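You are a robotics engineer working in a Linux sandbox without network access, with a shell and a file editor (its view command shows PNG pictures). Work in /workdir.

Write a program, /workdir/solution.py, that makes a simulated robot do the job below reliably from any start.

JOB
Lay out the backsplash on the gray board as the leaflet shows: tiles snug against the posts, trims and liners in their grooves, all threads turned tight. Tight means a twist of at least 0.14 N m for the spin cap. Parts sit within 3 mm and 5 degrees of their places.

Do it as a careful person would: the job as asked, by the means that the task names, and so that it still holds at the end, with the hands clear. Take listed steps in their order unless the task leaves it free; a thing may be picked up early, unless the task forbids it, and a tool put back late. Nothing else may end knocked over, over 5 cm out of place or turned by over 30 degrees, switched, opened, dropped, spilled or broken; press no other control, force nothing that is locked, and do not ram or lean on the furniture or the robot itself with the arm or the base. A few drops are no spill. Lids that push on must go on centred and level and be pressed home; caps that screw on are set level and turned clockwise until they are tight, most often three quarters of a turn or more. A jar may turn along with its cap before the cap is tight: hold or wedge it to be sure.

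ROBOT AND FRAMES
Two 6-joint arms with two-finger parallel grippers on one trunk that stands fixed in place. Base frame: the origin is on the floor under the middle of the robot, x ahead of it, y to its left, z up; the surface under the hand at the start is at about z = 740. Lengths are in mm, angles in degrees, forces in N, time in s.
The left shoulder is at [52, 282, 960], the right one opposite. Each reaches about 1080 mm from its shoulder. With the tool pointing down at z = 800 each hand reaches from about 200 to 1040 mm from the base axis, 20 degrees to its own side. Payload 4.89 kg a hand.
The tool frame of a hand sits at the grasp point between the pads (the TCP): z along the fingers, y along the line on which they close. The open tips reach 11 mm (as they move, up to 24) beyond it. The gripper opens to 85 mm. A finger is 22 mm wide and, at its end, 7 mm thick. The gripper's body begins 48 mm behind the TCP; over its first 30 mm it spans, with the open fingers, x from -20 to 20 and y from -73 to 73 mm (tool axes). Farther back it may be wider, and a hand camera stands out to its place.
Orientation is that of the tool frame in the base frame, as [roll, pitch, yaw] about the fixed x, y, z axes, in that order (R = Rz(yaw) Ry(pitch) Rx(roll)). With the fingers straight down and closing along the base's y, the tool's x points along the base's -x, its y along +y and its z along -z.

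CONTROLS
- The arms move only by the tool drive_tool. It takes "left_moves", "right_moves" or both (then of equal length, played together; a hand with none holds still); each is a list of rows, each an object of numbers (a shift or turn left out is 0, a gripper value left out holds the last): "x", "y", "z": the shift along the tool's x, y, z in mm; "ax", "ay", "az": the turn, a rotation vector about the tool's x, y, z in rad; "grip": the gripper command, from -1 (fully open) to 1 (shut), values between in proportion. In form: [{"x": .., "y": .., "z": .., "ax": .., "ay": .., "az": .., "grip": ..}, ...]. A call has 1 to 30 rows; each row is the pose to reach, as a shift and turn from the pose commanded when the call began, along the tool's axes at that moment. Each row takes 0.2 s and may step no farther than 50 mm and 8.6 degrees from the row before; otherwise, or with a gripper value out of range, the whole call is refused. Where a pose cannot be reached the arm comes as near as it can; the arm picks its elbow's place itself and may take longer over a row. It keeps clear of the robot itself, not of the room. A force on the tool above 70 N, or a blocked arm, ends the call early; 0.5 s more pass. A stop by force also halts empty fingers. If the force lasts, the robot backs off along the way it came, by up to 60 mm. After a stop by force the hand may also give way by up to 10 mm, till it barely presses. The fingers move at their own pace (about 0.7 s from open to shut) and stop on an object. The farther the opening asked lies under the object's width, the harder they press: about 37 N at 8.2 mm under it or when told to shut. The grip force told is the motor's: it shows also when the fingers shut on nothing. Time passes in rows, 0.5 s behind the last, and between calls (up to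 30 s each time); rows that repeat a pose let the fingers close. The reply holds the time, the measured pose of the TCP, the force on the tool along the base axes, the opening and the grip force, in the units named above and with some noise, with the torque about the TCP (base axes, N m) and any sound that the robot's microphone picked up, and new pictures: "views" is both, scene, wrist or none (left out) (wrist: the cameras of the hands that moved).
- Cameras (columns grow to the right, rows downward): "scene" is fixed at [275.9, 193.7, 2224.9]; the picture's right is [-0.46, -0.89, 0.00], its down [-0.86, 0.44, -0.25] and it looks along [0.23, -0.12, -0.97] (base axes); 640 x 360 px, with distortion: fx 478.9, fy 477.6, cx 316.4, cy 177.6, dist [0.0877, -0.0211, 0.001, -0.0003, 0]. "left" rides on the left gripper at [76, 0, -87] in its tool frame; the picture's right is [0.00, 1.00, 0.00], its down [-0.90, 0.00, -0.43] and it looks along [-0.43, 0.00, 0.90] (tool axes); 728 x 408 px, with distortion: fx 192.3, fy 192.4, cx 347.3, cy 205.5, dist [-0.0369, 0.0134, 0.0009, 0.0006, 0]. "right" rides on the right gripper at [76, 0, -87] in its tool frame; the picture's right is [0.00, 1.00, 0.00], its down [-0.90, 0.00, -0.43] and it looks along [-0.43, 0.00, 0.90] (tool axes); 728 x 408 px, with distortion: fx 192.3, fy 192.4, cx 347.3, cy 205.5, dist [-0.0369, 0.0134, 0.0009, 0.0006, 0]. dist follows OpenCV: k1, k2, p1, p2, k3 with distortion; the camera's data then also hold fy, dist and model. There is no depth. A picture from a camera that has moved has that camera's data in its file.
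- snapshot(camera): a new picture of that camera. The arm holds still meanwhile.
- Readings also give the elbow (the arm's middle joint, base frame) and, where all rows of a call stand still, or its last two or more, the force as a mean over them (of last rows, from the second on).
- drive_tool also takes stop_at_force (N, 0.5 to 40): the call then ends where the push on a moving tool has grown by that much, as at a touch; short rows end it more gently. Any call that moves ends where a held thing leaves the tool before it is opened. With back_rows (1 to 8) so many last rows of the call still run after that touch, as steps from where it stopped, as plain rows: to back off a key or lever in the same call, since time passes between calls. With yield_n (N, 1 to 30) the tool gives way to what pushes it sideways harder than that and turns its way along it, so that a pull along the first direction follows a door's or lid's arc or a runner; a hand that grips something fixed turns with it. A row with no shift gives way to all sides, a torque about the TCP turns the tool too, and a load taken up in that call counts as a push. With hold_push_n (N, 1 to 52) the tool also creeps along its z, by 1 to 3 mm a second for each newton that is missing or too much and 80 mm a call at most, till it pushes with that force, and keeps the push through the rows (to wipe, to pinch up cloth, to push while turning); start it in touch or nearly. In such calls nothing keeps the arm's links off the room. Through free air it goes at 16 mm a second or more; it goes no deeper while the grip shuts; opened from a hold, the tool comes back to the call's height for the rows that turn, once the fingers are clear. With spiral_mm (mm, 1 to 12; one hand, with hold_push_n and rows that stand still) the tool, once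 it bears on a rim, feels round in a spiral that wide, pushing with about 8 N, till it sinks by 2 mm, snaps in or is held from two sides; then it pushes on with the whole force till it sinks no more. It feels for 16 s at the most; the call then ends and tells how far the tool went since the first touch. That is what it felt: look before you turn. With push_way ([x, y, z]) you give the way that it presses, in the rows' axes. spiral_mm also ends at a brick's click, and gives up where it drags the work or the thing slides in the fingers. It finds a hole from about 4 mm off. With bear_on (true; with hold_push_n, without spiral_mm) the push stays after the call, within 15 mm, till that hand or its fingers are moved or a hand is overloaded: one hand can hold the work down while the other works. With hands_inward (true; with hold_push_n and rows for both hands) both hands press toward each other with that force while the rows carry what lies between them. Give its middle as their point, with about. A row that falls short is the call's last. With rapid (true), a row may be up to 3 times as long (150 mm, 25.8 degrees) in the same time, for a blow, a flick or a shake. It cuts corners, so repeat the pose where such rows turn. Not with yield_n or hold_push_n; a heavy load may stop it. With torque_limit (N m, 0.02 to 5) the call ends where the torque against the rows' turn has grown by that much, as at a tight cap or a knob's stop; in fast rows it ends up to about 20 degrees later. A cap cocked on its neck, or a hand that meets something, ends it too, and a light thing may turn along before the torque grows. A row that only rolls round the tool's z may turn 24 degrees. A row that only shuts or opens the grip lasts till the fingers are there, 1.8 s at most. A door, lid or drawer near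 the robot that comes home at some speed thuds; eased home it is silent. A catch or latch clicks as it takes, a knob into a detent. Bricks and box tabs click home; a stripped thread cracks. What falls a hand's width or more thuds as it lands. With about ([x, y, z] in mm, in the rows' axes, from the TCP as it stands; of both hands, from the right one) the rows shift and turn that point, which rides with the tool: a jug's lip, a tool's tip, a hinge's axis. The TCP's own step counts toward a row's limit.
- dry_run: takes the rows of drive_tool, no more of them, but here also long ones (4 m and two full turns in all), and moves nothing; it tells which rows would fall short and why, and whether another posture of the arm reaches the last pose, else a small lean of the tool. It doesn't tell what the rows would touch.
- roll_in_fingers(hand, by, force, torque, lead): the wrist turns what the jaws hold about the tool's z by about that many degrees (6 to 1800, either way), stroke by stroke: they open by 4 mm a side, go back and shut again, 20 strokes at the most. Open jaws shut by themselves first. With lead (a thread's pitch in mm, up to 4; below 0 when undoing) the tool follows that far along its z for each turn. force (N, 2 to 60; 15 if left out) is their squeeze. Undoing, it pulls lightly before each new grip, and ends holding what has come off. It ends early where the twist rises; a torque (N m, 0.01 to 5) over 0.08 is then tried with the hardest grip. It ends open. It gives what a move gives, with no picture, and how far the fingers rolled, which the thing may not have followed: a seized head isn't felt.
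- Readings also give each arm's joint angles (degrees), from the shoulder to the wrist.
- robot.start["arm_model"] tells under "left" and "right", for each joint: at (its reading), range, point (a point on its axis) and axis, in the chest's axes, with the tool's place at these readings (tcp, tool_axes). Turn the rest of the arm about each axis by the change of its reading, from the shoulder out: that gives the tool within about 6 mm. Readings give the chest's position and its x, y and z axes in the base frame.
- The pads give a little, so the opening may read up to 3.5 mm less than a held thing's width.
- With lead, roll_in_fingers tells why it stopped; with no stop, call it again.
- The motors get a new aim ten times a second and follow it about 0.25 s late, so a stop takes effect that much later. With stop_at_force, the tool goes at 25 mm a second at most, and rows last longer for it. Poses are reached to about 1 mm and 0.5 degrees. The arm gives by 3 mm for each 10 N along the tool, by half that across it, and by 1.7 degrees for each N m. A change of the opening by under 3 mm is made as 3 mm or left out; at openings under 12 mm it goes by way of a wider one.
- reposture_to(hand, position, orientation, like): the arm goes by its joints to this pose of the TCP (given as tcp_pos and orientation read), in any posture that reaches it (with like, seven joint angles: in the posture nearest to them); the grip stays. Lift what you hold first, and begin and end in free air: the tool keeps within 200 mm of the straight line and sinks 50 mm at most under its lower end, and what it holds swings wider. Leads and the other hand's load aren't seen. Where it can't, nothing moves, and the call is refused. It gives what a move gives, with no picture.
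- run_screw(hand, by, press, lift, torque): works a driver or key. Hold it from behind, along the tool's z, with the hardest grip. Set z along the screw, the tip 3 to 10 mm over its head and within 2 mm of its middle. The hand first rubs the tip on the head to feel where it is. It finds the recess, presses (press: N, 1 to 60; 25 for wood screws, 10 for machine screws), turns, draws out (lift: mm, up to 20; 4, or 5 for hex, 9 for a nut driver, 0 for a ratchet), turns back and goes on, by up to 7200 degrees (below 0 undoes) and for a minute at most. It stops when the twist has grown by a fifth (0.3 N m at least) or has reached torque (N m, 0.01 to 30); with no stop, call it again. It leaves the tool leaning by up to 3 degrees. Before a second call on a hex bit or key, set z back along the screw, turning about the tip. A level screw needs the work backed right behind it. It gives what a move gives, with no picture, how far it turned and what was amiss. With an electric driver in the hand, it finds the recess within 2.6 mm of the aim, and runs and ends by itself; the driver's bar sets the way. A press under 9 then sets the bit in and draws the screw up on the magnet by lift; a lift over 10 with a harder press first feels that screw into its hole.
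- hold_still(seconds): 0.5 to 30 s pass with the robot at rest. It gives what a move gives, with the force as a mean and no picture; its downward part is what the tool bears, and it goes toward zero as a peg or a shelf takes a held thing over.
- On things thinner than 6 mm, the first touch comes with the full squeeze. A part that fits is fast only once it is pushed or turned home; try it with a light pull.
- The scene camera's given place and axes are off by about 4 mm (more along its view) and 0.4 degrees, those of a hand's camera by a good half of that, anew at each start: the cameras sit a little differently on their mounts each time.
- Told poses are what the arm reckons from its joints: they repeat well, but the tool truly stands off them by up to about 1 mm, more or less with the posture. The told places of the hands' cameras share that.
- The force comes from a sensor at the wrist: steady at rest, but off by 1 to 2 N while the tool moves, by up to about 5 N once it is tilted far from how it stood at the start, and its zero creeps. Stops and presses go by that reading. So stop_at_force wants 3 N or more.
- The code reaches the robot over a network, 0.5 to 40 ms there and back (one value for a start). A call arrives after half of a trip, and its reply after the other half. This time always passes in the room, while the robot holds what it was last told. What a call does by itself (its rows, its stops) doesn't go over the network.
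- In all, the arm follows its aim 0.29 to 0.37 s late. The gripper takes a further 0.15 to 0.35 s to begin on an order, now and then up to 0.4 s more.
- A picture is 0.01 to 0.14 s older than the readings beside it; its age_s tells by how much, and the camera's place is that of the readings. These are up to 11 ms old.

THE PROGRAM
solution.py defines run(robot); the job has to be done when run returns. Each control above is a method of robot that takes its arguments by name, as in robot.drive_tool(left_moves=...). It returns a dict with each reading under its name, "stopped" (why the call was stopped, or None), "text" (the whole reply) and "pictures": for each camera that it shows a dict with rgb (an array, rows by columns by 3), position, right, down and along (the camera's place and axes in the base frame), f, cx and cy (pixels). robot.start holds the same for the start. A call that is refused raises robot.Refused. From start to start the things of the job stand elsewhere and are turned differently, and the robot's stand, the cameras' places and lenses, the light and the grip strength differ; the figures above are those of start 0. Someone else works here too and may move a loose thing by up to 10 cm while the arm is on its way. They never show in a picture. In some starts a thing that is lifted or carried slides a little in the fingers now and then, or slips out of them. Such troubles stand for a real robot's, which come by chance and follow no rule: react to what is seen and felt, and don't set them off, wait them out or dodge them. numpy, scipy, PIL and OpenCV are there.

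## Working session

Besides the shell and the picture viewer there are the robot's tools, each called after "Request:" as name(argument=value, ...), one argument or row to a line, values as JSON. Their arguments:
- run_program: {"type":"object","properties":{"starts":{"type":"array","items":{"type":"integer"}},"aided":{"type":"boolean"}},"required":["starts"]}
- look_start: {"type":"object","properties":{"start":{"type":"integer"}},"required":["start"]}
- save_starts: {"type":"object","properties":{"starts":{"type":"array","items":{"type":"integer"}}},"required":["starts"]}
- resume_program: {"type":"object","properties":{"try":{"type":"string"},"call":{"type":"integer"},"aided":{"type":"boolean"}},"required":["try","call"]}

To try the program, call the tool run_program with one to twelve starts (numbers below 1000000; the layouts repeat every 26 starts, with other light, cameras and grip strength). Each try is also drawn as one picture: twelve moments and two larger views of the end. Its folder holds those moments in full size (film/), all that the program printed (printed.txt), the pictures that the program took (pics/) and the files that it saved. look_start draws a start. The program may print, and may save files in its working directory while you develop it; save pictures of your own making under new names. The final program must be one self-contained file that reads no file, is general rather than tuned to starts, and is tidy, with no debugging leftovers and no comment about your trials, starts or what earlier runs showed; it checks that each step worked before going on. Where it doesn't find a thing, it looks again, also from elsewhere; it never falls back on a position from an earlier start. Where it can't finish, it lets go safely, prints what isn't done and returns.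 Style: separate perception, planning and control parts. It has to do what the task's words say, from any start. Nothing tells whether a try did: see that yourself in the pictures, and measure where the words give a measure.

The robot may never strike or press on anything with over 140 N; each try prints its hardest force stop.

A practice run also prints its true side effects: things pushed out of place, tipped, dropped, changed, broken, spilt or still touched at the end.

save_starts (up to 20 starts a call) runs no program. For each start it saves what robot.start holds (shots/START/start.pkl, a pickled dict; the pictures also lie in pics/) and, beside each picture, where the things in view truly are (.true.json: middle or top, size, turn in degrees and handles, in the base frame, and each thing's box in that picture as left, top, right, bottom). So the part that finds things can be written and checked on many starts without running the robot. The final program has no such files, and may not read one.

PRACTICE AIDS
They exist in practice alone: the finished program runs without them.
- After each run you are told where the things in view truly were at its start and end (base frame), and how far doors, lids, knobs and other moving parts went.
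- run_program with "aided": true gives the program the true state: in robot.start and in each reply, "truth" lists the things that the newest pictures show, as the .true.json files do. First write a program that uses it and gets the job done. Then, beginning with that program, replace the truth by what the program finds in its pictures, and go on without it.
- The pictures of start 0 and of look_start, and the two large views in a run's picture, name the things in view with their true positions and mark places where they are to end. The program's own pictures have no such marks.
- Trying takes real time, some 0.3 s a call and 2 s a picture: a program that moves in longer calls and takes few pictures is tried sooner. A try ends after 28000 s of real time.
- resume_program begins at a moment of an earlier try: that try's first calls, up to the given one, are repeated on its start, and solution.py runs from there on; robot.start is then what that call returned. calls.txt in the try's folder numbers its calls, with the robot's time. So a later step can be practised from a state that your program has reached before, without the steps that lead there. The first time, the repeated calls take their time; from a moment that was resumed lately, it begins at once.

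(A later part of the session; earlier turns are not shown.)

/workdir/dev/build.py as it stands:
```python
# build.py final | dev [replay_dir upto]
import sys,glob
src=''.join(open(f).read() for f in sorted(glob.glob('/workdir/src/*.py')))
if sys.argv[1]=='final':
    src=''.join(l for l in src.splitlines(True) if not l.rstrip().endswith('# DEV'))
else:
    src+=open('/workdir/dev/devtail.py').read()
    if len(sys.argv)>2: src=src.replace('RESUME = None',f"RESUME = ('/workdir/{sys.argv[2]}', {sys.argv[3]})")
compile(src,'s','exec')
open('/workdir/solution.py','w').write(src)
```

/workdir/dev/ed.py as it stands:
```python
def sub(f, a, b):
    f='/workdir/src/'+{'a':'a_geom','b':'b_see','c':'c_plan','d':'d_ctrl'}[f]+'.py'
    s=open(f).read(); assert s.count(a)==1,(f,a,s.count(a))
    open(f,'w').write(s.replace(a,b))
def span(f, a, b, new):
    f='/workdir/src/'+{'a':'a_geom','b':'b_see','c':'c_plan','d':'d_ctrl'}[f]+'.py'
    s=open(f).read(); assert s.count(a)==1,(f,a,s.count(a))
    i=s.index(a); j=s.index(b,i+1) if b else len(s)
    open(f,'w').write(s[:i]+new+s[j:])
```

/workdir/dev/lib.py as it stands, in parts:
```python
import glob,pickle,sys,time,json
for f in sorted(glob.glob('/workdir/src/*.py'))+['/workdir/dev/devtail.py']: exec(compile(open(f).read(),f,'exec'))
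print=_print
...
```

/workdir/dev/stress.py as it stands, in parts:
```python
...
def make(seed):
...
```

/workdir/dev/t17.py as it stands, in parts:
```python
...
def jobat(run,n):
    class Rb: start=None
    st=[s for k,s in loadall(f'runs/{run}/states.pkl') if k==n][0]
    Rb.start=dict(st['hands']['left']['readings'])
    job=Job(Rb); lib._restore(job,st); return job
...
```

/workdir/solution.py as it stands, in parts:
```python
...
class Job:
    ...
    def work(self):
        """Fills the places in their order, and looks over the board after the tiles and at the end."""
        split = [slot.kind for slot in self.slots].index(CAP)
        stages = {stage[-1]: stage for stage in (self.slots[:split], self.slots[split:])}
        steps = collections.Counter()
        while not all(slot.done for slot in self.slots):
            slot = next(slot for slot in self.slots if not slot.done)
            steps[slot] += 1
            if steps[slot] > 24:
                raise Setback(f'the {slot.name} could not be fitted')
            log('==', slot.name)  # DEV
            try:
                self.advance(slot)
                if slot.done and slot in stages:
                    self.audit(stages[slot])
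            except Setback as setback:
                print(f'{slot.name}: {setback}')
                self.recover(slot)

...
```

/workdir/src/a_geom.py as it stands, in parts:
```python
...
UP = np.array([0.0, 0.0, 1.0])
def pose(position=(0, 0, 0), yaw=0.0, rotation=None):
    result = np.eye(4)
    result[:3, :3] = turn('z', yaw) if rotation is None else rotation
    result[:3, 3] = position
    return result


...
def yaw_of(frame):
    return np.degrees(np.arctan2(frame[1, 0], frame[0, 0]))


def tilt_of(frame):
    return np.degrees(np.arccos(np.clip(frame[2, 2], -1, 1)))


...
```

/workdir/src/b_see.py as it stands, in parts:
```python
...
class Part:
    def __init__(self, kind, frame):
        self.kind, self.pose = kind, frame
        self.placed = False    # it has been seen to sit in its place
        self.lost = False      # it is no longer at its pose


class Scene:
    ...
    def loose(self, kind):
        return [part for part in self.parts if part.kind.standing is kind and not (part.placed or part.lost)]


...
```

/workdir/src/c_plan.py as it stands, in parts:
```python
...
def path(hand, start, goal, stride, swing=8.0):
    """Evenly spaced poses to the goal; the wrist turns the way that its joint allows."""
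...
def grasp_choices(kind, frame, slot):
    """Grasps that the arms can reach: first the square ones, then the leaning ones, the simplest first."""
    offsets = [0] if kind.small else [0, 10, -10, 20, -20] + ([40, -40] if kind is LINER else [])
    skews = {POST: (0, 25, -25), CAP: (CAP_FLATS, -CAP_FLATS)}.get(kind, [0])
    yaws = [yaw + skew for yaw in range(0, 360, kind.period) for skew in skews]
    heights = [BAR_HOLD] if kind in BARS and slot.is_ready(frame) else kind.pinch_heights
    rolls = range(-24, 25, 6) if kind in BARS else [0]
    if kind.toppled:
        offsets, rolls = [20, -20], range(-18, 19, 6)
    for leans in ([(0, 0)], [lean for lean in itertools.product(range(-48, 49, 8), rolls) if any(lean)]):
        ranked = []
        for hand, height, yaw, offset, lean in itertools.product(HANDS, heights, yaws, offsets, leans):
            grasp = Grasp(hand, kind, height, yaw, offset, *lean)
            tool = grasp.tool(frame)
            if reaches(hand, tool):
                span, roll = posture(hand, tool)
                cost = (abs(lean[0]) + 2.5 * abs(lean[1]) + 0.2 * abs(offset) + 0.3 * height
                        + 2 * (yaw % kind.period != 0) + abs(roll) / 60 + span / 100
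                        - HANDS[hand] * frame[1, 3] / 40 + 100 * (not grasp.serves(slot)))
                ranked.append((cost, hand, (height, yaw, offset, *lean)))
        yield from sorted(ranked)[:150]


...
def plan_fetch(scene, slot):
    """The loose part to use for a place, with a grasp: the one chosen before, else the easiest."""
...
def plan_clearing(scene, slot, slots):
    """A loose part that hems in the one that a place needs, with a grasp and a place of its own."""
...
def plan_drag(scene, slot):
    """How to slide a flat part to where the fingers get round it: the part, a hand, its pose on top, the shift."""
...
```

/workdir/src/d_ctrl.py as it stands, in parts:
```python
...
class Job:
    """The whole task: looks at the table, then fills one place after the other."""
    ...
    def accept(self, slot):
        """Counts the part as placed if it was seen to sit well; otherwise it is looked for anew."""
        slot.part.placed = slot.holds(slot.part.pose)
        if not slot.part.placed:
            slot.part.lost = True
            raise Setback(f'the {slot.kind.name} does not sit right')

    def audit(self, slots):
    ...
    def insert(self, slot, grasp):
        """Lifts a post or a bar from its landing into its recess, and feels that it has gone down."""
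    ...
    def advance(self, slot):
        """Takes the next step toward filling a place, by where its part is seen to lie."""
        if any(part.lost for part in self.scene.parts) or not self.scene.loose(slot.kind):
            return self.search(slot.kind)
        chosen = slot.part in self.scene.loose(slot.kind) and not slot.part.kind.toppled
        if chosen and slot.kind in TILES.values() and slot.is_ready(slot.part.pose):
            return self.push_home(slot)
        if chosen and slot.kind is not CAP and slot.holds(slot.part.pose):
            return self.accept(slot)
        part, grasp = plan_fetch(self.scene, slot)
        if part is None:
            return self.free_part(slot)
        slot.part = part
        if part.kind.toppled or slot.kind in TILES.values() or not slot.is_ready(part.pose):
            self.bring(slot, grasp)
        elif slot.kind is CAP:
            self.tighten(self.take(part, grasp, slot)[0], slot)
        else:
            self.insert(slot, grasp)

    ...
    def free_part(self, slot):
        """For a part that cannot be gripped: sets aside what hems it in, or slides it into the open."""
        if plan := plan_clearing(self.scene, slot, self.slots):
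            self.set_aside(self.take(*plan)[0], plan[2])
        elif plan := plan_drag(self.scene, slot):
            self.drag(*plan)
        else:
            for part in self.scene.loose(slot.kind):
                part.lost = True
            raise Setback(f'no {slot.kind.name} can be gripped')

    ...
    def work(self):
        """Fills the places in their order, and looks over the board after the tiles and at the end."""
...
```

```bash
cd /workdir && grep -h "TEXT" runs/028*/log.txt runs/024*/log.txt | sed 's/^\[[0-9 ]*\] //' | cut -c1-110 | sed 's/[0-9]\+/N/g' | sort | uniq -c | sort -rn | head; cat > /tmp/e.py <<'E'
import sys; sys.path.insert(0,'/workdir/dev')
from ed import *
sub('c',"offsets, rolls = [20, -20], range(-18, 19, 6)","offsets, rolls = [20, -20], [-6, 0, 6]")
E
python3 /tmp/e.py; cat > dev/t35.py <<'E'
from t17 import *
job=jobat('028_start67',925); slot=[s for s in job.slots if not s.done][0]
t0=time.time(); print(plan_fetch(job.scene,slot),time.time()-t0)
t0=time.time(); r=plan_clearing(job.scene,slot,job.slots); print(r and (r[0].kind.name,r[0].pose[:3,3]),time.time()-t0)
t0=time.time(); r=plan_drag(job.scene,slot); print(time.time()-t0, r and (r[1],r[2][:3,3],tilt_of(r[2]),r[3]))
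E
python3 dev/t35.py; cat dev/stress.py
```

```text
(<lib.Part object at 0x7f71f81638c0>, <lib.Grasp object at 0x7f71f7c77c50>) 18.183522939682007
('liner', array([ 939.31, -191.92,  740.  ])) 0.3577721118927002
0.2862668037414551 ('right', array([ 895.28, -103.21,  776.53]), np.float64(180.0), array([-15.,   0.,   0.]))
# offline planner stress test: stress.py seed0 seed1
from lib import *
import lib, traceback
G=lib.__dict__
rng=None; EV=[]
def firststate(d):
    with open(d+'/states.pkl','rb') as f: return pickle.load(f)[1]
LAY=[firststate(d) for d in sorted(glob.glob('runs/01[78]_*'))]
class Fake:
    Refused=RuntimeError
    def __init__(s,st): s.start=dict(st['hands']['left']['readings'])
def send(hand,steps,gap=None,**o):
    job=hand.job; base=hand.aim
    if gap is not None: hand._gap=gap if gap else hand.want
    for st in steps:
        t=nudged(base,st); sp,roll=posture(hand.name,t)
        if sp>FULL_SPAN+4 or sp<165 or abs(roll)>172: EV.append(f'reach {sp:.0f} {roll:.0f} {sys._getframe(3).f_code.co_name}/{sys._getframe(4).f_code.co_name}')
    hand.aim=hand._tool=t
    if hand.load: hand.load.pose=t@hand.held
    job.calls+=1
    return False
Hand.send=send
Hand.tool=property(lambda h:h.__dict__.get('_tool',np.eye(4))); Hand.gap=property(lambda h:h._gap)
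Hand.reading=lambda h,n:np.zeros(3)
def displace(job,part):
    for _ in range(30):
        a=rng.uniform(0,6.283); f=pose(part.pose[:3,3]+rng.uniform(40,100)*np.array([np.cos(a),np.sin(a),0]),yaw_of(part.pose)+rng.uniform(-25,25))
        if clearance([(part.kind.solid,f)],job.scene.things(part))>6 and f[0,3]>370 and min(np.hypot(f[0,3]-52,f[1,3]-s*282) for s in (1,-1))<1030:
            part.pose=f; return
Job.look=lambda j,h:None
G['review']=lambda *a:None
G['confirm']=lambda *a:True
G['fit_held']=lambda p,k,t,h,*a:h
class F: pass
def fp(p,part,place,th):
    f=F(); f.pose=part.pose; f.score=1; return f
G['fit_placed']=fp; G['in_view']=lambda *a:True
def lower(job,hand,goal,level=0,force=4):
    h=6 if level>15 else 0
    hand.move(shifted(goal,(hand.tool[2,3]-goal[2,3])*UP)); hand.move(shifted(goal,h*UP)); return h
Job.lower=lower
def tighten(job,hand,slot):
    part,hand.load=hand.load,None; part.pose=slot.pose; hand.grip(48); job.inspect(hand,slot); job.accept(slot)
Job.tighten=tighten
_take=Job.take
def take(job,part,grasp,slot):
    for h in job.hands.values(): h.want=part.kind.grip_width
    return _take(job,part,grasp,slot)
Job.take=take
def search(job,kind):
    for p in job.scene.parts: p.lost=False
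    EV.append('search')
Job.search=search
G['log']=lambda *a:None
G['print']=lambda *a:EV.append(' '.join(map(str,a)))
import builtins
def make(seed):
    global rng
    rng=np.random.default_rng(seed); st=LAY[seed%len(LAY)]
    import copy; st=copy.deepcopy(st)
    job=Job(Fake(st)); lib._restore(job,st); job.calls=0
    for h in job.hands.values(): h.job=job; h._tool=h.aim; h._gap=85
    if seed>=len(LAY):
        for i in rng.choice(len(job.scene.parts),8,replace=False): displace(job,job.scene.parts[i])
    return job
Job.advance=lib._advance
if __name__=='__main__':
  for seed in (range(int(sys.argv[1]),int(sys.argv[2])) if len(sys.argv)==3 else map(int,sys.argv[1].split(','))):
    job=make(seed); EV.clear(); t=time.time()
    try:
        try: job.work()
        except Setback as e: EV.append('GIVE UP '+str(e))
        job.finish()
    except Exception: EV.append(traceback.format_exc())
    builtins.print(seed,f'{time.time()-t:.0f}s',job.calls,dict(collections.Counter(EV)),flush=True)
```

```bash
cd /workdir && cat > /tmp/e.py <<'E'
import sys; sys.path.insert(0,'/workdir/dev')
from ed import *
sub('b','''        self.lost = False      # it is no longer at its pose
''','''        self.lost = False      # it is no longer at its pose
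        self.misses = 0        # failed tries in a row to pick it up
''')
sub('d','''            part.lost = True
            raise
        if grasp.kind.toppled:''','''            part.lost, part.misses = True, part.misses + 1
            raise
        part.misses = 0
        if grasp.kind.toppled:''')
sub('d','''        if part is None:
            return self.free_part(slot)''','''        if part is None or part.misses >= 2:
            return self.free_part(slot)''')
sub('d','''or slides it into the open."""
        if plan''','''or slides it into the open."""
        for part in self.scene.loose(slot.kind):
            part.misses = 0
        if plan''')
E
python3 /tmp/e.py; (timeout 560 python3 dev/stress.py 24 36 > /tmp/s1.txt 2>&1 &) ; timeout 560 python3 dev/stress.py 36 48 > /tmp/s2.txt 2>&1; sleep 5; cut -c1-400 /tmp/s1.txt /tmp/s2.txt
```

```text
24 25s 470 {'Done.': 1}
25 24s 461 {'Done.': 1}
26 34s 487 {'Done.': 1}
27 38s 488 {'Done.': 1}
28 29s 496 {'Done.': 1}
29 22s 454 {'Done.': 1}
30 25s 468 {'Done.': 1}
31 107s 537 {'Done.': 1}
32 33s 485 {'Done.': 1}
33 42s 537 {'Done.': 1}
36 31s 471 {'Done.': 1}
37 26s 505 {'Done.': 1}
38 36s 485 {'Done.': 1}
39 38s 564 {'Done.': 1}
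40 28s 484 {'Done.': 1}
41 34s 486 {'Done.': 1}
42 29s 470 {'Done.': 1}
43 28s 476 {'Done.': 1}
44 30s 475 {'Done.': 1}
45 34s 519 {'Done.': 1}
46 43s 513 {'Done.': 1}
47 31s 490 {'Done.': 1}
```

```bash
cd /workdir && cat > dev/t36.py <<'E'
from stress import *
import stress
job=stress.make(int(sys.argv[1])); t0=time.time()
adv=Job.advance
def advance(job,slot):
    t=time.time()
    try: return adv(job,slot)
    finally:
        if time.time()-t>4: builtins.print(slot.name,round(time.time()-t),[(p.pose[:2,3].round(),round(yaw_of(p.pose))) for p in job.scene.loose(slot.kind)],stress.EV[-3:],flush=True)
Job.advance=advance
try: job.work()
except Setback as e: builtins.print('GIVE UP',e)
builtins.print(dict(collections.Counter(stress.EV)))
E
(timeout 400 python3 dev/t36.py 31 > /tmp/s1.txt 2>&1 &); timeout 400 python3 dev/t36.py 34 | cut -c1-300; echo; cut -c1-300 /tmp/s1.txt
```

```text
right post 5 [(array([694., -63.]), 0)] []
{}

right post 4 [(array([695., -62.]), 0)] []
front tile 1 (teal) 13 [(array([ 881., -308.]), 90), (array([804., 376.]), 92), (array([693., 196.]), -90)] []
front tile 2 (white) 17 [(array([920., 323.]), 85), (array([693.,  93.]), 90), (array([ 820., -304.]), 94)] []
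35 38s 500 {'Done.': 1}
```

```bash
cd /workdir && cat > /tmp/e.py <<'E'
import sys; sys.path.insert(0,'/workdir/dev')
from ed import *
sub('d','''    except Setback as setback:
        print(f'Giving up: {setback}')''','''    except Exception as trouble:    # whatever it was, the hands have to let go safely
        print(f'Giving up: {trouble}')''')
E
python3 /tmp/e.py; python3 dev/build.py final; python3 dev/lint.py; wc -l solution.py; grep -n -i "log(\|DEV\|truth\|open(\|pickle\|start [0-9]\|trial[s ]\|debug" solution.py | grep -v "np.log(" ; awk 'length>120' solution.py | wc -l; python3 -m pyflakes solution.py 2>&1 | head; python3 -c "import solution; print('imports')"; grep -n "#" solution.py | grep -v "====\|-----" | cut -c1-170
```

```text
1867 solution.py
730:    trials = [(kind, guess) for guess in guesses]
732:        trials += [(stance, resting_pose(stance, frame @ pose(yaw=yaw), known))
736:    for (stance, guess), reaches in itertools.product(trials, ((8, 5, 3, 2, 1.5), (4, 2.5, 1.5))):
0
python3.13: No module named pyflakes
imports
17:# Geometry: poses, the parts, the board and the gripper
160:        self.grip_width = grip_width          # the fingers close along the part's y ...
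161:        self.pinch_heights = pinch_heights    # ... with their tips this high over its underside
162:        self.period = period                  # it looks the same after this turn about z
168:        self.skin = Solid(skin, spacing) if skin else self.solid    # what shows the colour
169:        self.standing, self.stances = self, [self]    # the part as it belongs, and as it may come to rest
213:CAP_FLATS = 22.5    # the cap's eight-sided body has flats this far round from its wings
215:# The board's frame lies in the middle of its top; x runs from the counter edge to the wall cabinet.
220:RECESSES = [(0, y, 35, 35) for y in POCKETS_Y] + [    # middle x, y and size in x, y
223:# The leaflet's frame lies on the table under the middle of its lower edge; it leans toward x.
228:CAMERA = Solid([box((20, 98), (-24, 24), (-125, -82))], 8.0)    # in the tool frame
274:# Perception: pictures, colours, fitting of shapes and finding of things
293:# Colours are logarithms, relative to the table's brown: red over green, blue over green, and green.
329:        self.blinds = list(blinds)    # (solid, pose) of what hides the view: the robot's hands
487:        spreads = np.r_[spreads, 0.25]    # the last value is how much blur swells the thing
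506:            self.support = self.amount / weights.sum()    # the share of the edges that was confirmed
509:            self.ends = (confirmed[ends].sum() + 1) / (weights[ends].sum() + 1)    # that share at the ends
513:SURE = 0.4    # the score from which a fit counts as the part
570:        self.total = sum(weight for _, _, weight in self.layers)    # pixels per square mm
613:WORK_AREA = (np.array([750.0, 0.0]), np.array([480.0, 760.0]))    # its middle and half its size
739:            fit.score *= 0.4 + 0.6 * ramp(fit.ends, 0.25, 0.75)    # a groove or a longer bar has the same sides
763:        self.placed = False    # it has been seen to sit in its place
764:        self.lost = False      # it is no longer at its pose
765:        self.misses = 0        # failed tries in a row to pick it up
864:# Planning: the places to fill, reach, clearance, grasps and routes
867:HANDS = {'left': 1, 'right': -1}    # the sign of y on each hand's side
869:EASY_SPAN, FULL_SPAN = 803.0, 813.0    # shoulder to wrist: for fine work, and at the most
870:BAR_HOLD = 16.0    # finger tips over a bar's underside, so that they stay above the tiles
871:SURVEYS = (    # rounds of views for the left hand, mirrored for the right: place, yaw and lean
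888:        self.part = None    # the part that has been chosen for it
1232:# Control: the hands, and the steps of the job with their checks
1237:THREAD_START = 6.5    # how high over the tiles a cap rests before it is turned
1238:SLIDES = [(x, 0, z) for z in (3, 6, 0) for x in (0, 4, -4) if x or z]    # how a load may shift in the fingers
1239:TIGHT = 0.25    # N m; the job asks for 0.14
1251:        self.anchor = np.eye(4)     # takes the poses that the arm tells into the scene
1252:        self.mount = np.zeros(6)    # from the camera's told frame to its true one
1253:        self.aim = self.tool        # the pose commanded last
1563:        leeway = np.clip(kind.height - grasp.height - 6, 2, 4)    # stopping this high still gives a good hold
1865:    except Exception as trouble:    # whatever it was, the hands have to let go safely
```

```bash
cd /workdir && sed -i 's/\btrials\b/candidates/g' src/b_see.py && python3 dev/build.py final && awk 'length>120' solution.py; md5sum solution.py; cp solution.py old/final_a.py; sed -n 600,606p runs/028_start67/calls.txt | cut -c1-300
```

```text
4bfa0e6d1ca9518d308b941e35969cf8  solution.py
600 953.0 s drive_tool
601 957.2 s drive_tool
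602 958.8 s drive_tool
603 961.1 s drive_tool
604 962.1 s drive_tool
605 963.2 s drive_tool
606 964.7 s drive_tool
```

Request:
run_program(
  starts=[68,69,70,71,72,73,74,75,76,77,78,79],
)

```text
start 68: the program ran to its end; ended at 1521 s after 907 calls; force stops 0; side effects: none; picture: runs/029_start68/film.png
truly, at the start (base frame, mm): leveling post middle [642.0, 399.0, 758.0], turned -12.0 degrees; leveling post middle [743.0, 510.0, 758.0], turned -57.0 degrees; leveling post middle [832.0, 446.0, 758.0], turned 103.0 degrees; teal glazed tile middle [653.0, 282.0, 746.0], turned -85.0 degrees; white glazed tile middle [757.0, -379.0, 746.0], turned -90.0 degrees; white glazed tile middle [457.0, 258.0, 746.0], turned -79.0 degrees; yellow glazed tile middle [636.0, -376.0, 746.0], turned -128.0 degrees; white glazed tile middle [837.0, 315.0, 746.0], turned -90.0 degrees; yellow glazed tile middle [461.0, -205.0, 746.0], turned -99.0 degrees; teal glazed tile middle [745.0, 292.0, 746.0], turned -68.0 degrees; teal glazed tile middle [842.0, -368.0, 746.0], turned -84.0 degrees; brass edge trim middle [837.0, 27.0, 752.0], turned -93.0 degrees; pencil liner middle [906.0, 165.0, 752.0], turned -85.0 degrees; short end trim middle [977.0, 404.0, 752.0], turned 44.0 degrees; pencil liner middle [904.0, -125.0, 752.0], turned -88.0 degrees; short end trim middle [1023.0, -333.0, 752.0], turned -109.0 degrees
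truly, at the end (base frame, mm): leveling post middle [680.0, 93.0, 767.0], turned 0.0 degrees; leveling post middle [680.0, -10.0, 767.0], turned 90.0 degrees; teal glazed tile middle [654.0, 144.0, 758.0], turned -90.0 degrees; white glazed tile middle [654.0, -61.0, 758.0], turned 90.0 degrees; white glazed tile middle [654.0, 41.0, 758.0], turned -89.0 degrees; yellow glazed tile middle [707.0, 41.0, 758.0], turned -90.0 degrees; white glazed tile middle [707.0, 145.0, 758.0], turned 90.0 degrees; yellow glazed tile middle [653.0, -164.0, 758.0], turned -89.0 degrees; teal glazed tile middle [707.0, -164.0, 758.0], turned -90.0 degrees; teal glazed tile middle [707.0, -61.0, 758.0], turned 90.0 degrees; brass edge trim middle [620.0, -11.0, 761.0], turned -90.0 degrees; pencil liner middle [741.0, 92.0, 761.0], turned -90.0 degrees; short end trim middle [680.0, 203.0, 761.0], turned 0.0 degrees; pencil liner middle [741.0, -114.0, 761.0], turned -90.0 degrees; short end trim middle [680.0, -223.0, 761.0], turned -180.0 degrees; spin cap middle [680.0, -113.0, 778.0], turned -179.0 degrees
right post: the post slipped out of the fingers
right post: the post slipped out of the fingers
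right short trim: the short trim slipped out of the fingers
Done.

start 69: the program ran to its end; ended at 1392 s after 882 calls; force stops 0; side effects: none; picture: runs/029_start69/film.png
truly, at the start (base frame, mm): leveling post middle [660.0, 411.0, 758.0], turned -72.0 degrees; leveling post middle [733.0, 467.0, 758.0], turned -35.0 degrees; leveling post middle [875.0, 401.0, 758.0], turned -157.0 degrees; teal glazed tile middle [666.0, 299.0, 746.0], turned 88.0 degrees; white glazed tile middle [754.0, -371.0, 746.0], turned -91.0 degrees; white glazed tile middle [528.0, 254.0, 746.0], turned 29.0 degrees; yellow glazed tile middle [668.0, -327.0, 746.0], turned -102.0 degrees; white glazed tile middle [826.0, 286.0, 746.0], turned -98.0 degrees; yellow glazed tile middle [535.0, -206.0, 746.0], turned -86.0 degrees; teal glazed tile middle [747.0, 277.0, 746.0], turned -87.0 degrees; teal glazed tile middle [855.0, -304.0, 746.0], turned 8.0 degrees; brass edge trim middle [845.0, -30.0, 752.0], turned -93.0 degrees; pencil liner middle [922.0, 53.0, 752.0], turned 89.0 degrees; short end trim middle [910.0, 314.0, 752.0], turned -126.0 degrees; pencil liner middle [885.0, -130.0, 752.0], turned -90.0 degrees; short end trim middle [1073.0, -326.0, 752.0], turned 15.0 degrees
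truly, at the end (base frame, mm): teal glazed tile middle [654.0, 144.0, 758.0], turned -91.0 degrees; white glazed tile middle [653.0, -61.0, 758.0], turned 90.0 degrees; white glazed tile middle [652.0, 41.0, 758.0], turned -89.0 degrees; yellow glazed tile middle [706.0, 41.0, 758.0], turned -90.0 degrees; white glazed tile middle [706.0, 144.0, 758.0], turned 90.0 degrees; yellow glazed tile middle [653.0, -164.0, 758.0], turned -89.0 degrees; teal glazed tile middle [707.0, -164.0, 758.0], turned -90.0 degrees; teal glazed tile middle [707.0, -61.0, 758.0], turned 90.0 degrees; brass edge trim middle [620.0, -10.0, 761.0], turned -90.0 degrees; pencil liner middle [741.0, -113.0, 761.0], turned 90.0 degrees; short end trim middle [679.0, 204.0, 761.0], turned -180.0 degrees; pencil liner middle [742.0, 94.0, 761.0], turned -90.0 degrees; short end trim middle [679.0, -223.0, 761.0], turned 0.0 degrees; spin cap middle [680.0, -112.0, 778.0], turned -1.0 degrees; spin cap middle [679.0, 93.0, 778.0], turned -180.0 degrees; spin cap middle [680.0, -10.0, 778.0], turned 179.0 degrees
front tile 2 (white): the white tile slipped out of the fingers
Done.

start 70: the program ran to its end; ended at 1441 s after 871 calls; force stops 0; side effects: none; picture: runs/029_start70/film.png
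truly, at the start (base frame, mm): leveling post middle [659.0, 589.0, 758.0], turned 31.0 degrees; leveling post middle [746.0, 606.0, 758.0], turned -167.0 degrees; leveling post middle [855.0, 593.0, 758.0], turned -58.0 degrees; teal glazed tile middle [627.0, 386.0, 746.0], turned -104.0 degrees; white glazed tile middle [740.0, -199.0, 746.0], turned -91.0 degrees; white glazed tile middle [565.0, 552.0, 746.0], turned 129.0 degrees; yellow glazed tile middle [668.0, -226.0, 746.0], turned -90.0 degrees; white glazed tile middle [838.0, 407.0, 746.0], turned -86.0 degrees; yellow glazed tile middle [442.0, -114.0, 746.0], turned -19.0 degrees; teal glazed tile middle [725.0, 451.0, 746.0], turned -117.0 degrees; teal glazed tile middle [857.0, -226.0, 746.0], turned -111.0 degrees; brass edge trim middle [830.0, 57.0, 752.0], turned -90.0 degrees; pencil liner middle [886.0, 224.0, 752.0], turned -82.0 degrees; short end trim middle [996.0, 493.0, 752.0], turned -73.0 degrees; pencil liner middle [880.0, -40.0, 752.0], turned -92.0 degrees; short end trim middle [1002.0, -226.0, 752.0], turned 103.0 degrees
truly, at the end (base frame, mm): leveling post middle [680.0, -13.0, 767.0], turned -90.0 degrees; teal glazed tile middle [653.0, 244.0, 758.0], turned 89.0 degrees; white glazed tile middle [654.0, 39.0, 758.0], turned -90.0 degrees; white glazed tile middle [706.0, 244.0, 758.0], turned 91.0 degrees; yellow glazed tile middle [653.0, -64.0, 758.0], turned -89.0 degrees; white glazed tile middle [653.0, 141.0, 758.0], turned 90.0 degrees; yellow glazed tile middle [707.0, 141.0, 758.0], turned 90.0 degrees; teal glazed tile middle [707.0, -64.0, 758.0], turned 89.0 degrees; teal glazed tile middle [707.0, 39.0, 758.0], turned -90.0 degrees; brass edge trim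 middle [620.0, 89.0, 761.0], turned -90.0 degrees; pencil liner middle [742.0, 192.0, 761.0], turned -90.0 degrees; short end trim middle [680.0, 303.0, 761.0], turned 0.0 degrees; pencil liner middle [741.0, -13.0, 761.0], turned -90.0 degrees; short end trim middle [680.0, -123.0, 761.0], turned -180.0 degrees; spin cap middle [680.0, 90.0, 778.0], turned 179.0 degrees; spin cap middle [680.0, -13.0, 778.0], turned 179.0 degrees
Done.

start 71: the program ran to its end; ended at 1366 s after 868 calls; force stops 0; side effects: none; picture: runs/029_start71/film.png
truly, at the start (base frame, mm): leveling post middle [724.0, 483.0, 758.0], turned 78.0 degrees; leveling post middle [932.0, 521.0, 758.0], turned 171.0 degrees; leveling post middle [858.0, 450.0, 758.0], turned 80.0 degrees; teal glazed tile middle [674.0, 374.0, 746.0], turned -92.0 degrees; white glazed tile middle [752.0, -301.0, 746.0], turned -80.0 degrees; white glazed tile middle [493.0, 295.0, 746.0], turned -104.0 degrees; yellow glazed tile middle [675.0, -284.0, 746.0], turned -86.0 degrees; white glazed tile middle [854.0, 361.0, 746.0], turned -89.0 degrees; yellow glazed tile middle [571.0, -257.0, 746.0], turned -3.0 degrees; teal glazed tile middle [752.0, 361.0, 746.0], turned -90.0 degrees; teal glazed tile middle [845.0, -251.0, 746.0], turned -65.0 degrees; brass edge trim middle [827.0, 89.0, 752.0], turned 83.0 degrees; pencil liner middle [899.0, 179.0, 752.0], turned -83.0 degrees; short end trim middle [917.0, 362.0, 752.0], turned -95.0 degrees; pencil liner middle [895.0, -63.0, 752.0], turned -96.0 degrees; short end trim middle [1072.0, -241.0, 752.0], turned 26.0 degrees
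truly, at the end (base frame, mm): leveling post middle [680.0, -63.0, 767.0], turned -180.0 degrees; teal glazed tile middle [654.0, 195.0, 758.0], turned 89.0 degrees; white glazed tile middle [654.0, -11.0, 758.0], turned 89.0 degrees; white glazed tile middle [654.0, 92.0, 758.0], turned 91.0 degrees; yellow glazed tile middle [707.0, 92.0, 758.0], turned 90.0 degrees; white glazed tile middle [707.0, 194.0, 758.0], turned 90.0 degrees; yellow glazed tile middle [653.0, -114.0, 758.0], turned 90.0 degrees; teal glazed tile middle [707.0, -114.0, 758.0], turned 90.0 degrees; teal glazed tile middle [707.0, -11.0, 758.0], turned 90.0 degrees; brass edge trim middle [620.0, 39.0, 761.0], turned 90.0 degrees; pencil liner middle [742.0, 143.0, 761.0], turned -90.0 degrees; short end trim middle [680.0, 253.0, 761.0], turned 180.0 degrees; pencil liner middle [742.0, -63.0, 761.0], turned -90.0 degrees; short end trim middle [680.0, -173.0, 761.0], turned 0.0 degrees; spin cap middle [680.0, 143.0, 778.0], turned -2.0 degrees; spin cap middle [680.0, -63.0, 778.0], turned 180.0 degrees
Done.

start 72: the program ran to its end; ended at 1387 s after 870 calls; force stops 0; side effects: none; picture: runs/029_start72/film.png
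truly, at the start (base frame, mm): leveling post middle [572.0, 425.0, 758.0], turned 65.0 degrees; leveling post middle [695.0, 478.0, 758.0], turned 20.0 degrees; leveling post middle [763.0, 504.0, 758.0], turned -154.0 degrees; teal glazed tile middle [673.0, 312.0, 746.0], turned 76.0 degrees; white glazed tile middle [762.0, -461.0, 746.0], turned -41.0 degrees; white glazed tile middle [449.0, 242.0, 746.0], turned -140.0 degrees; yellow glazed tile middle [668.0, -334.0, 746.0], turned -112.0 degrees; white glazed tile middle [856.0, 299.0, 746.0], turned 23.0 degrees; yellow glazed tile middle [418.0, -285.0, 746.0], turned 56.0 degrees; teal glazed tile middle [754.0, 323.0, 746.0], turned -93.0 degrees; teal glazed tile middle [895.0, -348.0, 746.0], turned -87.0 degrees; brass edge trim middle [830.0, 36.0, 752.0], turned -92.0 degrees; pencil liner middle [872.0, 98.0, 752.0], turned -93.0 degrees; short end trim middle [880.0, 397.0, 752.0], turned 178.0 degrees; pencil liner middle [892.0, -145.0, 752.0], turned -94.0 degrees; short end trim middle [1017.0, -407.0, 752.0], turned 74.0 degrees
truly, at the end (base frame, mm): leveling post middle [680.0, 93.0, 767.0], turned 90.0 degrees; leveling post middle [681.0, -10.0, 768.0], turned 0.0 degrees; teal glazed tile middle [654.0, 144.0, 758.0], turned -91.0 degrees; white glazed tile middle [707.0, 144.0, 758.0], turned 91.0 degrees; white glazed tile middle [654.0, 41.0, 758.0], turned 91.0 degrees; yellow glazed tile middle [653.0, -164.0, 758.0], turned -89.0 degrees; white glazed tile middle [654.0, -61.0, 758.0], turned -91.0 degrees; yellow glazed tile middle [707.0, 41.0, 758.0], turned 90.0 degrees; teal glazed tile middle [707.0, -164.0, 758.0], turned 90.0 degrees; teal glazed tile middle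 [707.0, -61.0, 758.0], turned 90.0 degrees; brass edge trim middle [620.0, -10.0, 761.0], turned -90.0 degrees; pencil liner middle [742.0, 92.0, 761.0], turned -90.0 degrees; short end trim middle [679.0, 203.0, 761.0], turned 180.0 degrees; pencil liner middle [742.0, -113.0, 761.0], turned -90.0 degrees; short end trim middle [679.0, -223.0, 761.0], turned 0.0 degrees; spin cap middle [680.0, -113.0, 778.0], turned -1.0 degrees
Done.

start 73: the program ran to its end; ended at 1535 s after 921 calls; force stops 0; side effects: none; picture: runs/029_start73/film.png
truly, at the start (base frame, mm): leveling post middle [571.0, 414.0, 758.0], turned -60.0 degrees; leveling post middle [663.0, 577.0, 758.0], turned 109.0 degrees; leveling post middle [738.0, 541.0, 758.0], turned -86.0 degrees; teal glazed tile middle [733.0, 337.0, 746.0], turned 89.0 degrees; white glazed tile middle [741.0, -251.0, 746.0], turned -90.0 degrees; white glazed tile middle [478.0, 248.0, 746.0], turned 65.0 degrees; yellow glazed tile middle [619.0, -366.0, 746.0], turned 134.0 degrees; white glazed tile middle [885.0, 352.0, 746.0], turned -98.0 degrees; yellow glazed tile middle [544.0, -137.0, 746.0], turned -22.0 degrees; teal glazed tile middle [809.0, 358.0, 746.0], turned -85.0 degrees; teal glazed tile middle [826.0, -330.0, 746.0], turned -67.0 degrees; brass edge trim middle [887.0, -3.0, 752.0], turned -94.0 degrees; pencil liner middle [950.0, 164.0, 752.0], turned -90.0 degrees; short end trim middle [968.0, 417.0, 752.0], turned -65.0 degrees; pencil liner middle [948.0, -65.0, 752.0], turned -91.0 degrees; short end trim middle [982.0, -272.0, 752.0], turned -32.0 degrees
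truly, at the end (base frame, mm): leveling post middle [730.0, 143.0, 767.0], turned -90.0 degrees; leveling post middle [730.0, 40.0, 767.0], turned -90.0 degrees; teal glazed tile middle [704.0, 194.0, 758.0], turned -91.0 degrees; white glazed tile middle [703.0, -11.0, 758.0], turned -90.0 degrees; white glazed tile middle [703.0, 91.0, 758.0], turned -90.0 degrees; yellow glazed tile middle [757.0, 91.0, 758.0], turned -90.0 degrees; white glazed tile middle [757.0, 194.0, 758.0], turned 90.0 degrees; yellow glazed tile middle [703.0, -115.0, 758.0], turned 91.0 degrees; teal glazed tile middle [757.0, -115.0, 758.0], turned 90.0 degrees; teal glazed tile middle [757.0, -11.0, 758.0], turned 90.0 degrees; brass edge trim middle [670.0, 39.0, 761.0], turned -90.0 degrees; pencil liner middle [791.0, 143.0, 761.0], turned -90.0 degrees; short end trim middle [730.0, 253.0, 761.0], turned 0.0 degrees; pencil liner middle [792.0, -63.0, 761.0], turned -90.0 degrees; short end trim middle [730.0, -173.0, 761.0], turned 0.0 degrees; spin cap middle [730.0, -63.0, 778.0], turned -1.0 degrees
Done.

start 74: the program ran to its end; ended at 1546 s after 916 calls; force stops 0; side effects: none; picture: runs/029_start74/film.png
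truly, at the start (base frame, mm): leveling post middle [830.0, 297.0, 758.0], turned -57.0 degrees; leveling post middle [759.0, 464.0, 758.0], turned -86.0 degrees; leveling post middle [877.0, 436.0, 758.0], turned 158.0 degrees; teal glazed tile middle [656.0, 344.0, 746.0], turned -87.0 degrees; white glazed tile middle [802.0, -325.0, 746.0], turned -91.0 degrees; white glazed tile middle [461.0, 278.0, 746.0], turned -86.0 degrees; yellow glazed tile middle [729.0, -337.0, 746.0], turned -92.0 degrees; white glazed tile middle [912.0, 342.0, 746.0], turned -89.0 degrees; yellow glazed tile middle [534.0, -315.0, 746.0], turned 96.0 degrees; teal glazed tile middle [749.0, 292.0, 746.0], turned -76.0 degrees; teal glazed tile middle [888.0, -329.0, 746.0], turned -84.0 degrees; brass edge trim middle [863.0, 35.0, 752.0], turned -87.0 degrees; pencil liner middle [949.0, 167.0, 752.0], turned -90.0 degrees; short end trim middle [999.0, 302.0, 752.0], turned -67.0 degrees; pencil liner middle [919.0, -136.0, 752.0], turned -86.0 degrees; short end trim middle [1048.0, -293.0, 752.0], turned 60.0 degrees
truly, at the end (base frame, mm): leveling post middle [730.0, 93.0, 767.0], turned -90.0 degrees; teal glazed tile middle [757.0, -164.0, 758.0], turned -90.0 degrees; white glazed tile middle [703.0, -61.0, 758.0], turned 90.0 degrees; white glazed tile middle [703.0, 42.0, 758.0], turned -90.0 degrees; yellow glazed tile middle [704.0, -164.0, 758.0], turned 91.0 degrees; white glazed tile middle [757.0, 145.0, 758.0], turned 91.0 degrees; yellow glazed tile middle [757.0, 42.0, 758.0], turned -90.0 degrees; teal glazed tile middle [703.0, 144.0, 758.0], turned -90.0 degrees; teal glazed tile middle [757.0, -61.0, 758.0], turned 90.0 degrees; brass edge trim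 middle [670.0, -11.0, 761.0], turned -90.0 degrees; pencil liner middle [792.0, -112.0, 761.0], turned -90.0 degrees; short end trim middle [730.0, 203.0, 761.0], turned 0.0 degrees; pencil liner middle [792.0, 93.0, 761.0], turned -90.0 degrees; short end trim middle [730.0, -223.0, 761.0], turned 0.0 degrees; spin cap middle [730.0, 93.0, 778.0], turned 179.0 degrees; spin cap middle [730.0, -112.0, 778.0], turned -1.0 degrees
Done.

start 75: the program ran to its end; ended at 1365 s after 856 calls; force stops 0; side effects: none; picture: runs/029_start75/film.png
truly, at the start (base frame, mm): leveling post middle [640.0, 451.0, 758.0], turned -86.0 degrees; leveling post middle [709.0, 428.0, 758.0], turned -67.0 degrees; leveling post middle [761.0, 524.0, 758.0], turned 129.0 degrees; teal glazed tile middle [677.0, 334.0, 746.0], turned -91.0 degrees; white glazed tile middle [777.0, -332.0, 746.0], turned -91.0 degrees; white glazed tile middle [533.0, 363.0, 746.0], turned -140.0 degrees; yellow glazed tile middle [681.0, -349.0, 746.0], turned 79.0 degrees; white glazed tile middle [926.0, 271.0, 746.0], turned 82.0 degrees; yellow glazed tile middle [492.0, -220.0, 746.0], turned -115.0 degrees; teal glazed tile middle [804.0, 327.0, 746.0], turned -89.0 degrees; teal glazed tile middle [856.0, -343.0, 746.0], turned -99.0 degrees; brass edge trim middle [811.0, 10.0, 752.0], turned -96.0 degrees; pencil liner middle [871.0, 94.0, 752.0], turned -86.0 degrees; short end trim middle [872.0, 462.0, 752.0], turned -23.0 degrees; pencil liner middle [925.0, -125.0, 752.0], turned -91.0 degrees; short end trim middle [1037.0, -364.0, 752.0], turned -137.0 degrees
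truly, at the end (base frame, mm): teal glazed tile middle [654.0, 144.0, 758.0], turned 89.0 degrees; white glazed tile middle [653.0, -61.0, 758.0], turned 90.0 degrees; white glazed tile middle [653.0, 41.0, 758.0], turned 90.0 degrees; yellow glazed tile middle [707.0, 41.0, 758.0], turned 90.0 degrees; white glazed tile middle [707.0, 144.0, 758.0], turned -90.0 degrees; yellow glazed tile middle [653.0, -164.0, 758.0], turned -90.0 degrees; teal glazed tile middle [706.0, -164.0, 758.0], turned 89.0 degrees; teal glazed tile middle [707.0, -61.0, 758.0], turned -90.0 degrees; brass edge trim middle [620.0, -11.0, 761.0], turned -90.0 degrees; pencil liner middle [741.0, 93.0, 761.0], turned -90.0 degrees; short end trim middle [680.0, 203.0, 761.0], turned 0.0 degrees; pencil liner middle [742.0, -113.0, 761.0], turned -90.0 degrees; short end trim middle [680.0, -223.0, 761.0], turned -180.0 degrees; spin cap middle [680.0, -112.0, 778.0], turned -2.0 degrees; spin cap middle [680.0, 93.0, 778.0], turned -180.0 degrees; spin cap middle [680.0, -10.0, 778.0], turned 180.0 degrees
Done.

start 76: the program ran to its end; ended at 1493 s after 893 calls; force stops 0; side effects: none; picture: runs/029_start76/film.png
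truly, at the start (base frame, mm): leveling post middle [667.0, 342.0, 758.0], turned 153.0 degrees; leveling post middle [710.0, 419.0, 758.0], turned -1.0 degrees; leveling post middle [888.0, 320.0, 758.0], turned -144.0 degrees; teal glazed tile middle [631.0, 229.0, 746.0], turned -88.0 degrees; white glazed tile middle [640.0, -413.0, 746.0], turned -115.0 degrees; white glazed tile middle [504.0, 260.0, 746.0], turned -127.0 degrees; yellow glazed tile middle [639.0, -597.0, 746.0], turned -126.0 degrees; white glazed tile middle [779.0, 239.0, 746.0], turned -84.0 degrees; yellow glazed tile middle [469.0, -514.0, 746.0], turned 119.0 degrees; teal glazed tile middle [704.0, 210.0, 746.0], turned -90.0 degrees; teal glazed tile middle [790.0, -433.0, 746.0], turned -25.0 degrees; brass edge trim middle [785.0, -84.0, 752.0], turned -96.0 degrees; pencil liner middle [842.0, 52.0, 752.0], turned -91.0 degrees; short end trim middle [975.0, 190.0, 752.0], turned 127.0 degrees; pencil liner middle [845.0, -207.0, 752.0], turned -85.0 degrees; short end trim middle [846.0, -596.0, 752.0], turned -151.0 degrees
truly, at the end (base frame, mm): teal glazed tile middle [603.0, 45.0, 758.0], turned -91.0 degrees; white glazed tile middle [603.0, -161.0, 758.0], turned -90.0 degrees; white glazed tile middle [603.0, -58.0, 758.0], turned 91.0 degrees; yellow glazed tile middle [657.0, -58.0, 758.0], turned -90.0 degrees; white glazed tile middle [657.0, 44.0, 758.0], turned -90.0 degrees; yellow glazed tile middle [603.0, -264.0, 758.0], turned -89.0 degrees; teal glazed tile middle [657.0, -264.0, 758.0], turned -90.0 degrees; teal glazed tile middle [657.0, -161.0, 758.0], turned 90.0 degrees; brass edge trim middle [571.0, -111.0, 761.0], turned -90.0 degrees; pencil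 liner middle [692.0, -8.0, 761.0], turned -90.0 degrees; short end trim middle [630.0, -323.0, 761.0], turned 0.0 degrees; pencil liner middle [691.0, -213.0, 761.0], turned -90.0 degrees; short end trim middle [630.0, 103.0, 761.0], turned -180.0 degrees; spin cap middle [630.0, -7.0, 778.0], turned -2.0 degrees; spin cap middle [630.0, -110.0, 778.0], turned -179.0 degrees; spin cap middle [630.0, -212.0, 778.0], turned -179.0 degrees
Done.

start 77: the program ran to its end; ended at 1646 s after 1019 calls; force stops 0; side effects: none; picture: runs/029_start77/film.png
truly, at the start (base frame, mm): leveling post middle [728.0, 376.0, 758.0], turned 82.0 degrees; leveling post middle [823.0, 446.0, 758.0], turned -11.0 degrees; leveling post middle [989.0, 500.0, 758.0], turned 128.0 degrees; teal glazed tile middle [726.0, 279.0, 746.0], turned -100.0 degrees; white glazed tile middle [794.0, -334.0, 746.0], turned -84.0 degrees; white glazed tile middle [604.0, 280.0, 746.0], turned -113.0 degrees; yellow glazed tile middle [722.0, -330.0, 746.0], turned -90.0 degrees; white glazed tile middle [879.0, 318.0, 746.0], turned 85.0 degrees; yellow glazed tile middle [522.0, -222.0, 746.0], turned -94.0 degrees; teal glazed tile middle [804.0, 310.0, 746.0], turned -90.0 degrees; teal glazed tile middle [902.0, -370.0, 746.0], turned -89.0 degrees; brass edge trim middle [866.0, -35.0, 752.0], turned -85.0 degrees; pencil liner middle [935.0, 114.0, 752.0], turned 88.0 degrees; short end trim middle [997.0, 387.0, 752.0], turned -163.0 degrees; pencil liner middle [962.0, -171.0, 752.0], turned -89.0 degrees; short end trim middle [1060.0, -351.0, 752.0], turned 100.0 degrees
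truly, at the end (base frame, mm): leveling post middle [730.0, 93.0, 767.0], turned 90.0 degrees; teal glazed tile middle [704.0, 145.0, 758.0], turned 90.0 degrees; white glazed tile middle [703.0, -61.0, 758.0], turned 90.0 degrees; white glazed tile middle [703.0, 42.0, 758.0], turned 90.0 degrees; yellow glazed tile middle [703.0, -164.0, 758.0], turned 91.0 degrees; white glazed tile middle [756.0, 145.0, 758.0], turned -90.0 degrees; yellow glazed tile middle [756.0, 42.0, 758.0], turned -90.0 degrees; teal glazed tile middle [757.0, -164.0, 758.0], turned -91.0 degrees; teal glazed tile middle [757.0, -61.0, 758.0], turned 90.0 degrees; brass edge trim middle [671.0, -11.0, 761.0], turned -90.0 degrees; pencil liner middle [791.0, 93.0, 761.0], turned 90.0 degrees; short end trim middle [730.0, 203.0, 761.0], turned -180.0 degrees; pencil liner middle [792.0, -113.0, 761.0], turned -90.0 degrees; short end trim middle [730.0, -223.0, 761.0], turned 180.0 degrees; spin cap middle [730.0, -112.0, 778.0], turned -2.0 degrees; spin cap middle [730.0, 93.0, 778.0], turned -1.0 degrees
long trim: the long trim slipped out of the fingers
Done.

start 78: the program ran to its end; ended at 1429 s after 857 calls; force stops 0; side effects: none; picture: runs/029_start78/film.png
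truly, at the start (base frame, mm): leveling post middle [655.0, 512.0, 758.0], turned -70.0 degrees; leveling post middle [734.0, 496.0, 758.0], turned 127.0 degrees; leveling post middle [819.0, 488.0, 758.0], turned -54.0 degrees; teal glazed tile middle [672.0, 360.0, 746.0], turned -90.0 degrees; white glazed tile middle [748.0, -267.0, 746.0], turned 88.0 degrees; white glazed tile middle [496.0, 253.0, 746.0], turned 21.0 degrees; yellow glazed tile middle [676.0, -253.0, 746.0], turned -85.0 degrees; white glazed tile middle [842.0, 346.0, 746.0], turned 64.0 degrees; yellow glazed tile middle [614.0, -415.0, 746.0], turned 134.0 degrees; teal glazed tile middle [749.0, 355.0, 746.0], turned -82.0 degrees; teal glazed tile middle [891.0, -295.0, 746.0], turned -82.0 degrees; brass edge trim middle [822.0, 14.0, 752.0], turned -85.0 degrees; pencil liner middle [911.0, 141.0, 752.0], turned -99.0 degrees; short end trim middle [930.0, 453.0, 752.0], turned -168.0 degrees; pencil liner middle [901.0, -96.0, 752.0], turned -100.0 degrees; short end trim middle [1031.0, -158.0, 752.0], turned 11.0 degrees
truly, at the end (base frame, mm): leveling post middle [680.0, 142.0, 768.0], turned 90.0 degrees; leveling post middle [680.0, 40.0, 767.0], turned -90.0 degrees; teal glazed tile middle [653.0, 194.0, 758.0], turned 90.0 degrees; white glazed tile middle [653.0, -11.0, 758.0], turned 90.0 degrees; white glazed tile middle [653.0, 91.0, 758.0], turned -90.0 degrees; yellow glazed tile middle [654.0, -114.0, 758.0], turned 91.0 degrees; white glazed tile middle [707.0, 194.0, 758.0], turned -90.0 degrees; yellow glazed tile middle [707.0, 91.0, 758.0], turned -90.0 degrees; teal glazed tile middle [708.0, -114.0, 758.0], turned -90.0 degrees; teal glazed tile middle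 [707.0, -11.0, 758.0], turned 90.0 degrees; brass edge trim middle [620.0, 39.0, 761.0], turned -90.0 degrees; pencil liner middle [742.0, 142.0, 761.0], turned -90.0 degrees; short end trim middle [680.0, 253.0, 761.0], turned 180.0 degrees; pencil liner middle [742.0, -63.0, 761.0], turned -90.0 degrees; short end trim middle [681.0, -173.0, 761.0], turned 0.0 degrees; spin cap middle [680.0, 40.0, 778.0], turned 0.0 degrees
back tile 4 (teal): the teal tile slipped out of the fingers
Done.

start 79: the program ran to its end; ended at 1172 s after 586 calls; force stops 0; side effects: none; picture: runs/029_start79/film.png
truly, at the start (base frame, mm): leveling post middle [648.0, 418.0, 758.0], turned -78.0 degrees; leveling post middle [873.0, 442.0, 758.0], turned 108.0 degrees; leveling post middle [756.0, 437.0, 758.0], turned 92.0 degrees; teal glazed tile middle [672.0, 328.0, 746.0], turned -97.0 degrees; white glazed tile middle [747.0, -341.0, 746.0], turned -93.0 degrees; white glazed tile middle [541.0, 294.0, 746.0], turned 65.0 degrees; yellow glazed tile middle [676.0, -319.0, 746.0], turned -88.0 degrees; white glazed tile middle [845.0, 284.0, 746.0], turned -105.0 degrees; yellow glazed tile middle [471.0, -323.0, 746.0], turned -6.0 degrees; teal glazed tile middle [758.0, 328.0, 746.0], turned -90.0 degrees; teal glazed tile middle [833.0, -347.0, 746.0], turned -110.0 degrees; brass edge trim middle [804.0, -66.0, 752.0], turned -91.0 degrees; pencil liner middle [880.0, 109.0, 752.0], turned -106.0 degrees; short end trim middle [947.0, 279.0, 752.0], turned 139.0 degrees; pencil liner middle [895.0, -121.0, 752.0], turned 78.0 degrees; short end trim middle [786.0, -490.0, 752.0], turned -72.0 degrees
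truly, at the end (base frame, mm): leveling post middle [680.0, 93.0, 767.0], turned -90.0 degrees; leveling post middle [525.0, -106.0, 750.0], turned -101.0 degrees; leveling post middle [680.0, -10.0, 767.0], turned 90.0 degrees; teal glazed tile middle [672.0, 328.0, 746.0], turned -97.0 degrees; white glazed tile middle [747.0, -341.0, 746.0], turned -93.0 degrees; white glazed tile middle [541.0, 294.0, 746.0], turned 65.0 degrees; yellow glazed tile middle [676.0, -319.0, 746.0], turned -88.0 degrees; white glazed tile middle [845.0, 284.0, 746.0], turned -105.0 degrees; yellow glazed tile middle [471.0, -323.0, 746.0], turned -6.0 degrees; teal glazed tile middle [758.0, 328.0, 746.0], turned -90.0 degrees; teal glazed tile middle [833.0, -347.0, 746.0], turned -110.0 degrees; brass edge trim middle [804.0, -66.0, 752.0], turned -91.0 degrees; pencil liner middle [880.0, 109.0, 752.0], turned -106.0 degrees; short end trim middle [947.0, 279.0, 752.0], turned 139.0 degrees; pencil liner middle [895.0, -121.0, 752.0], turned 78.0 degrees; short end trim middle [786.0, -490.0, 752.0], turned -72.0 degrees
right post: something is in the way of the post
right post: the post is not where it was
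right post: the post is not where it was
right post: the post is not where it was
right post: no post was found
right post: the post is not where it was
right post: no post was found
right post: the post is not where it was
right post: the post is not where it was
right post: no post was found
right post: the post is not where it was
right post: the post is not where it was
right post: the post is not where it was
right post: the post is not where it was
Giving up: the right post could not be fitted
Not done: right post, front tile 1 (teal), front tile 2 (white), front tile 3 (white), front tile 4 (yellow), back tile 1 (white), back tile 2 (yellow), back tile 3 (teal), back tile 4 (teal), left spin cap, middle spin cap, right spin cap, left short trim, right short trim, long trim, left liner, right liner
```

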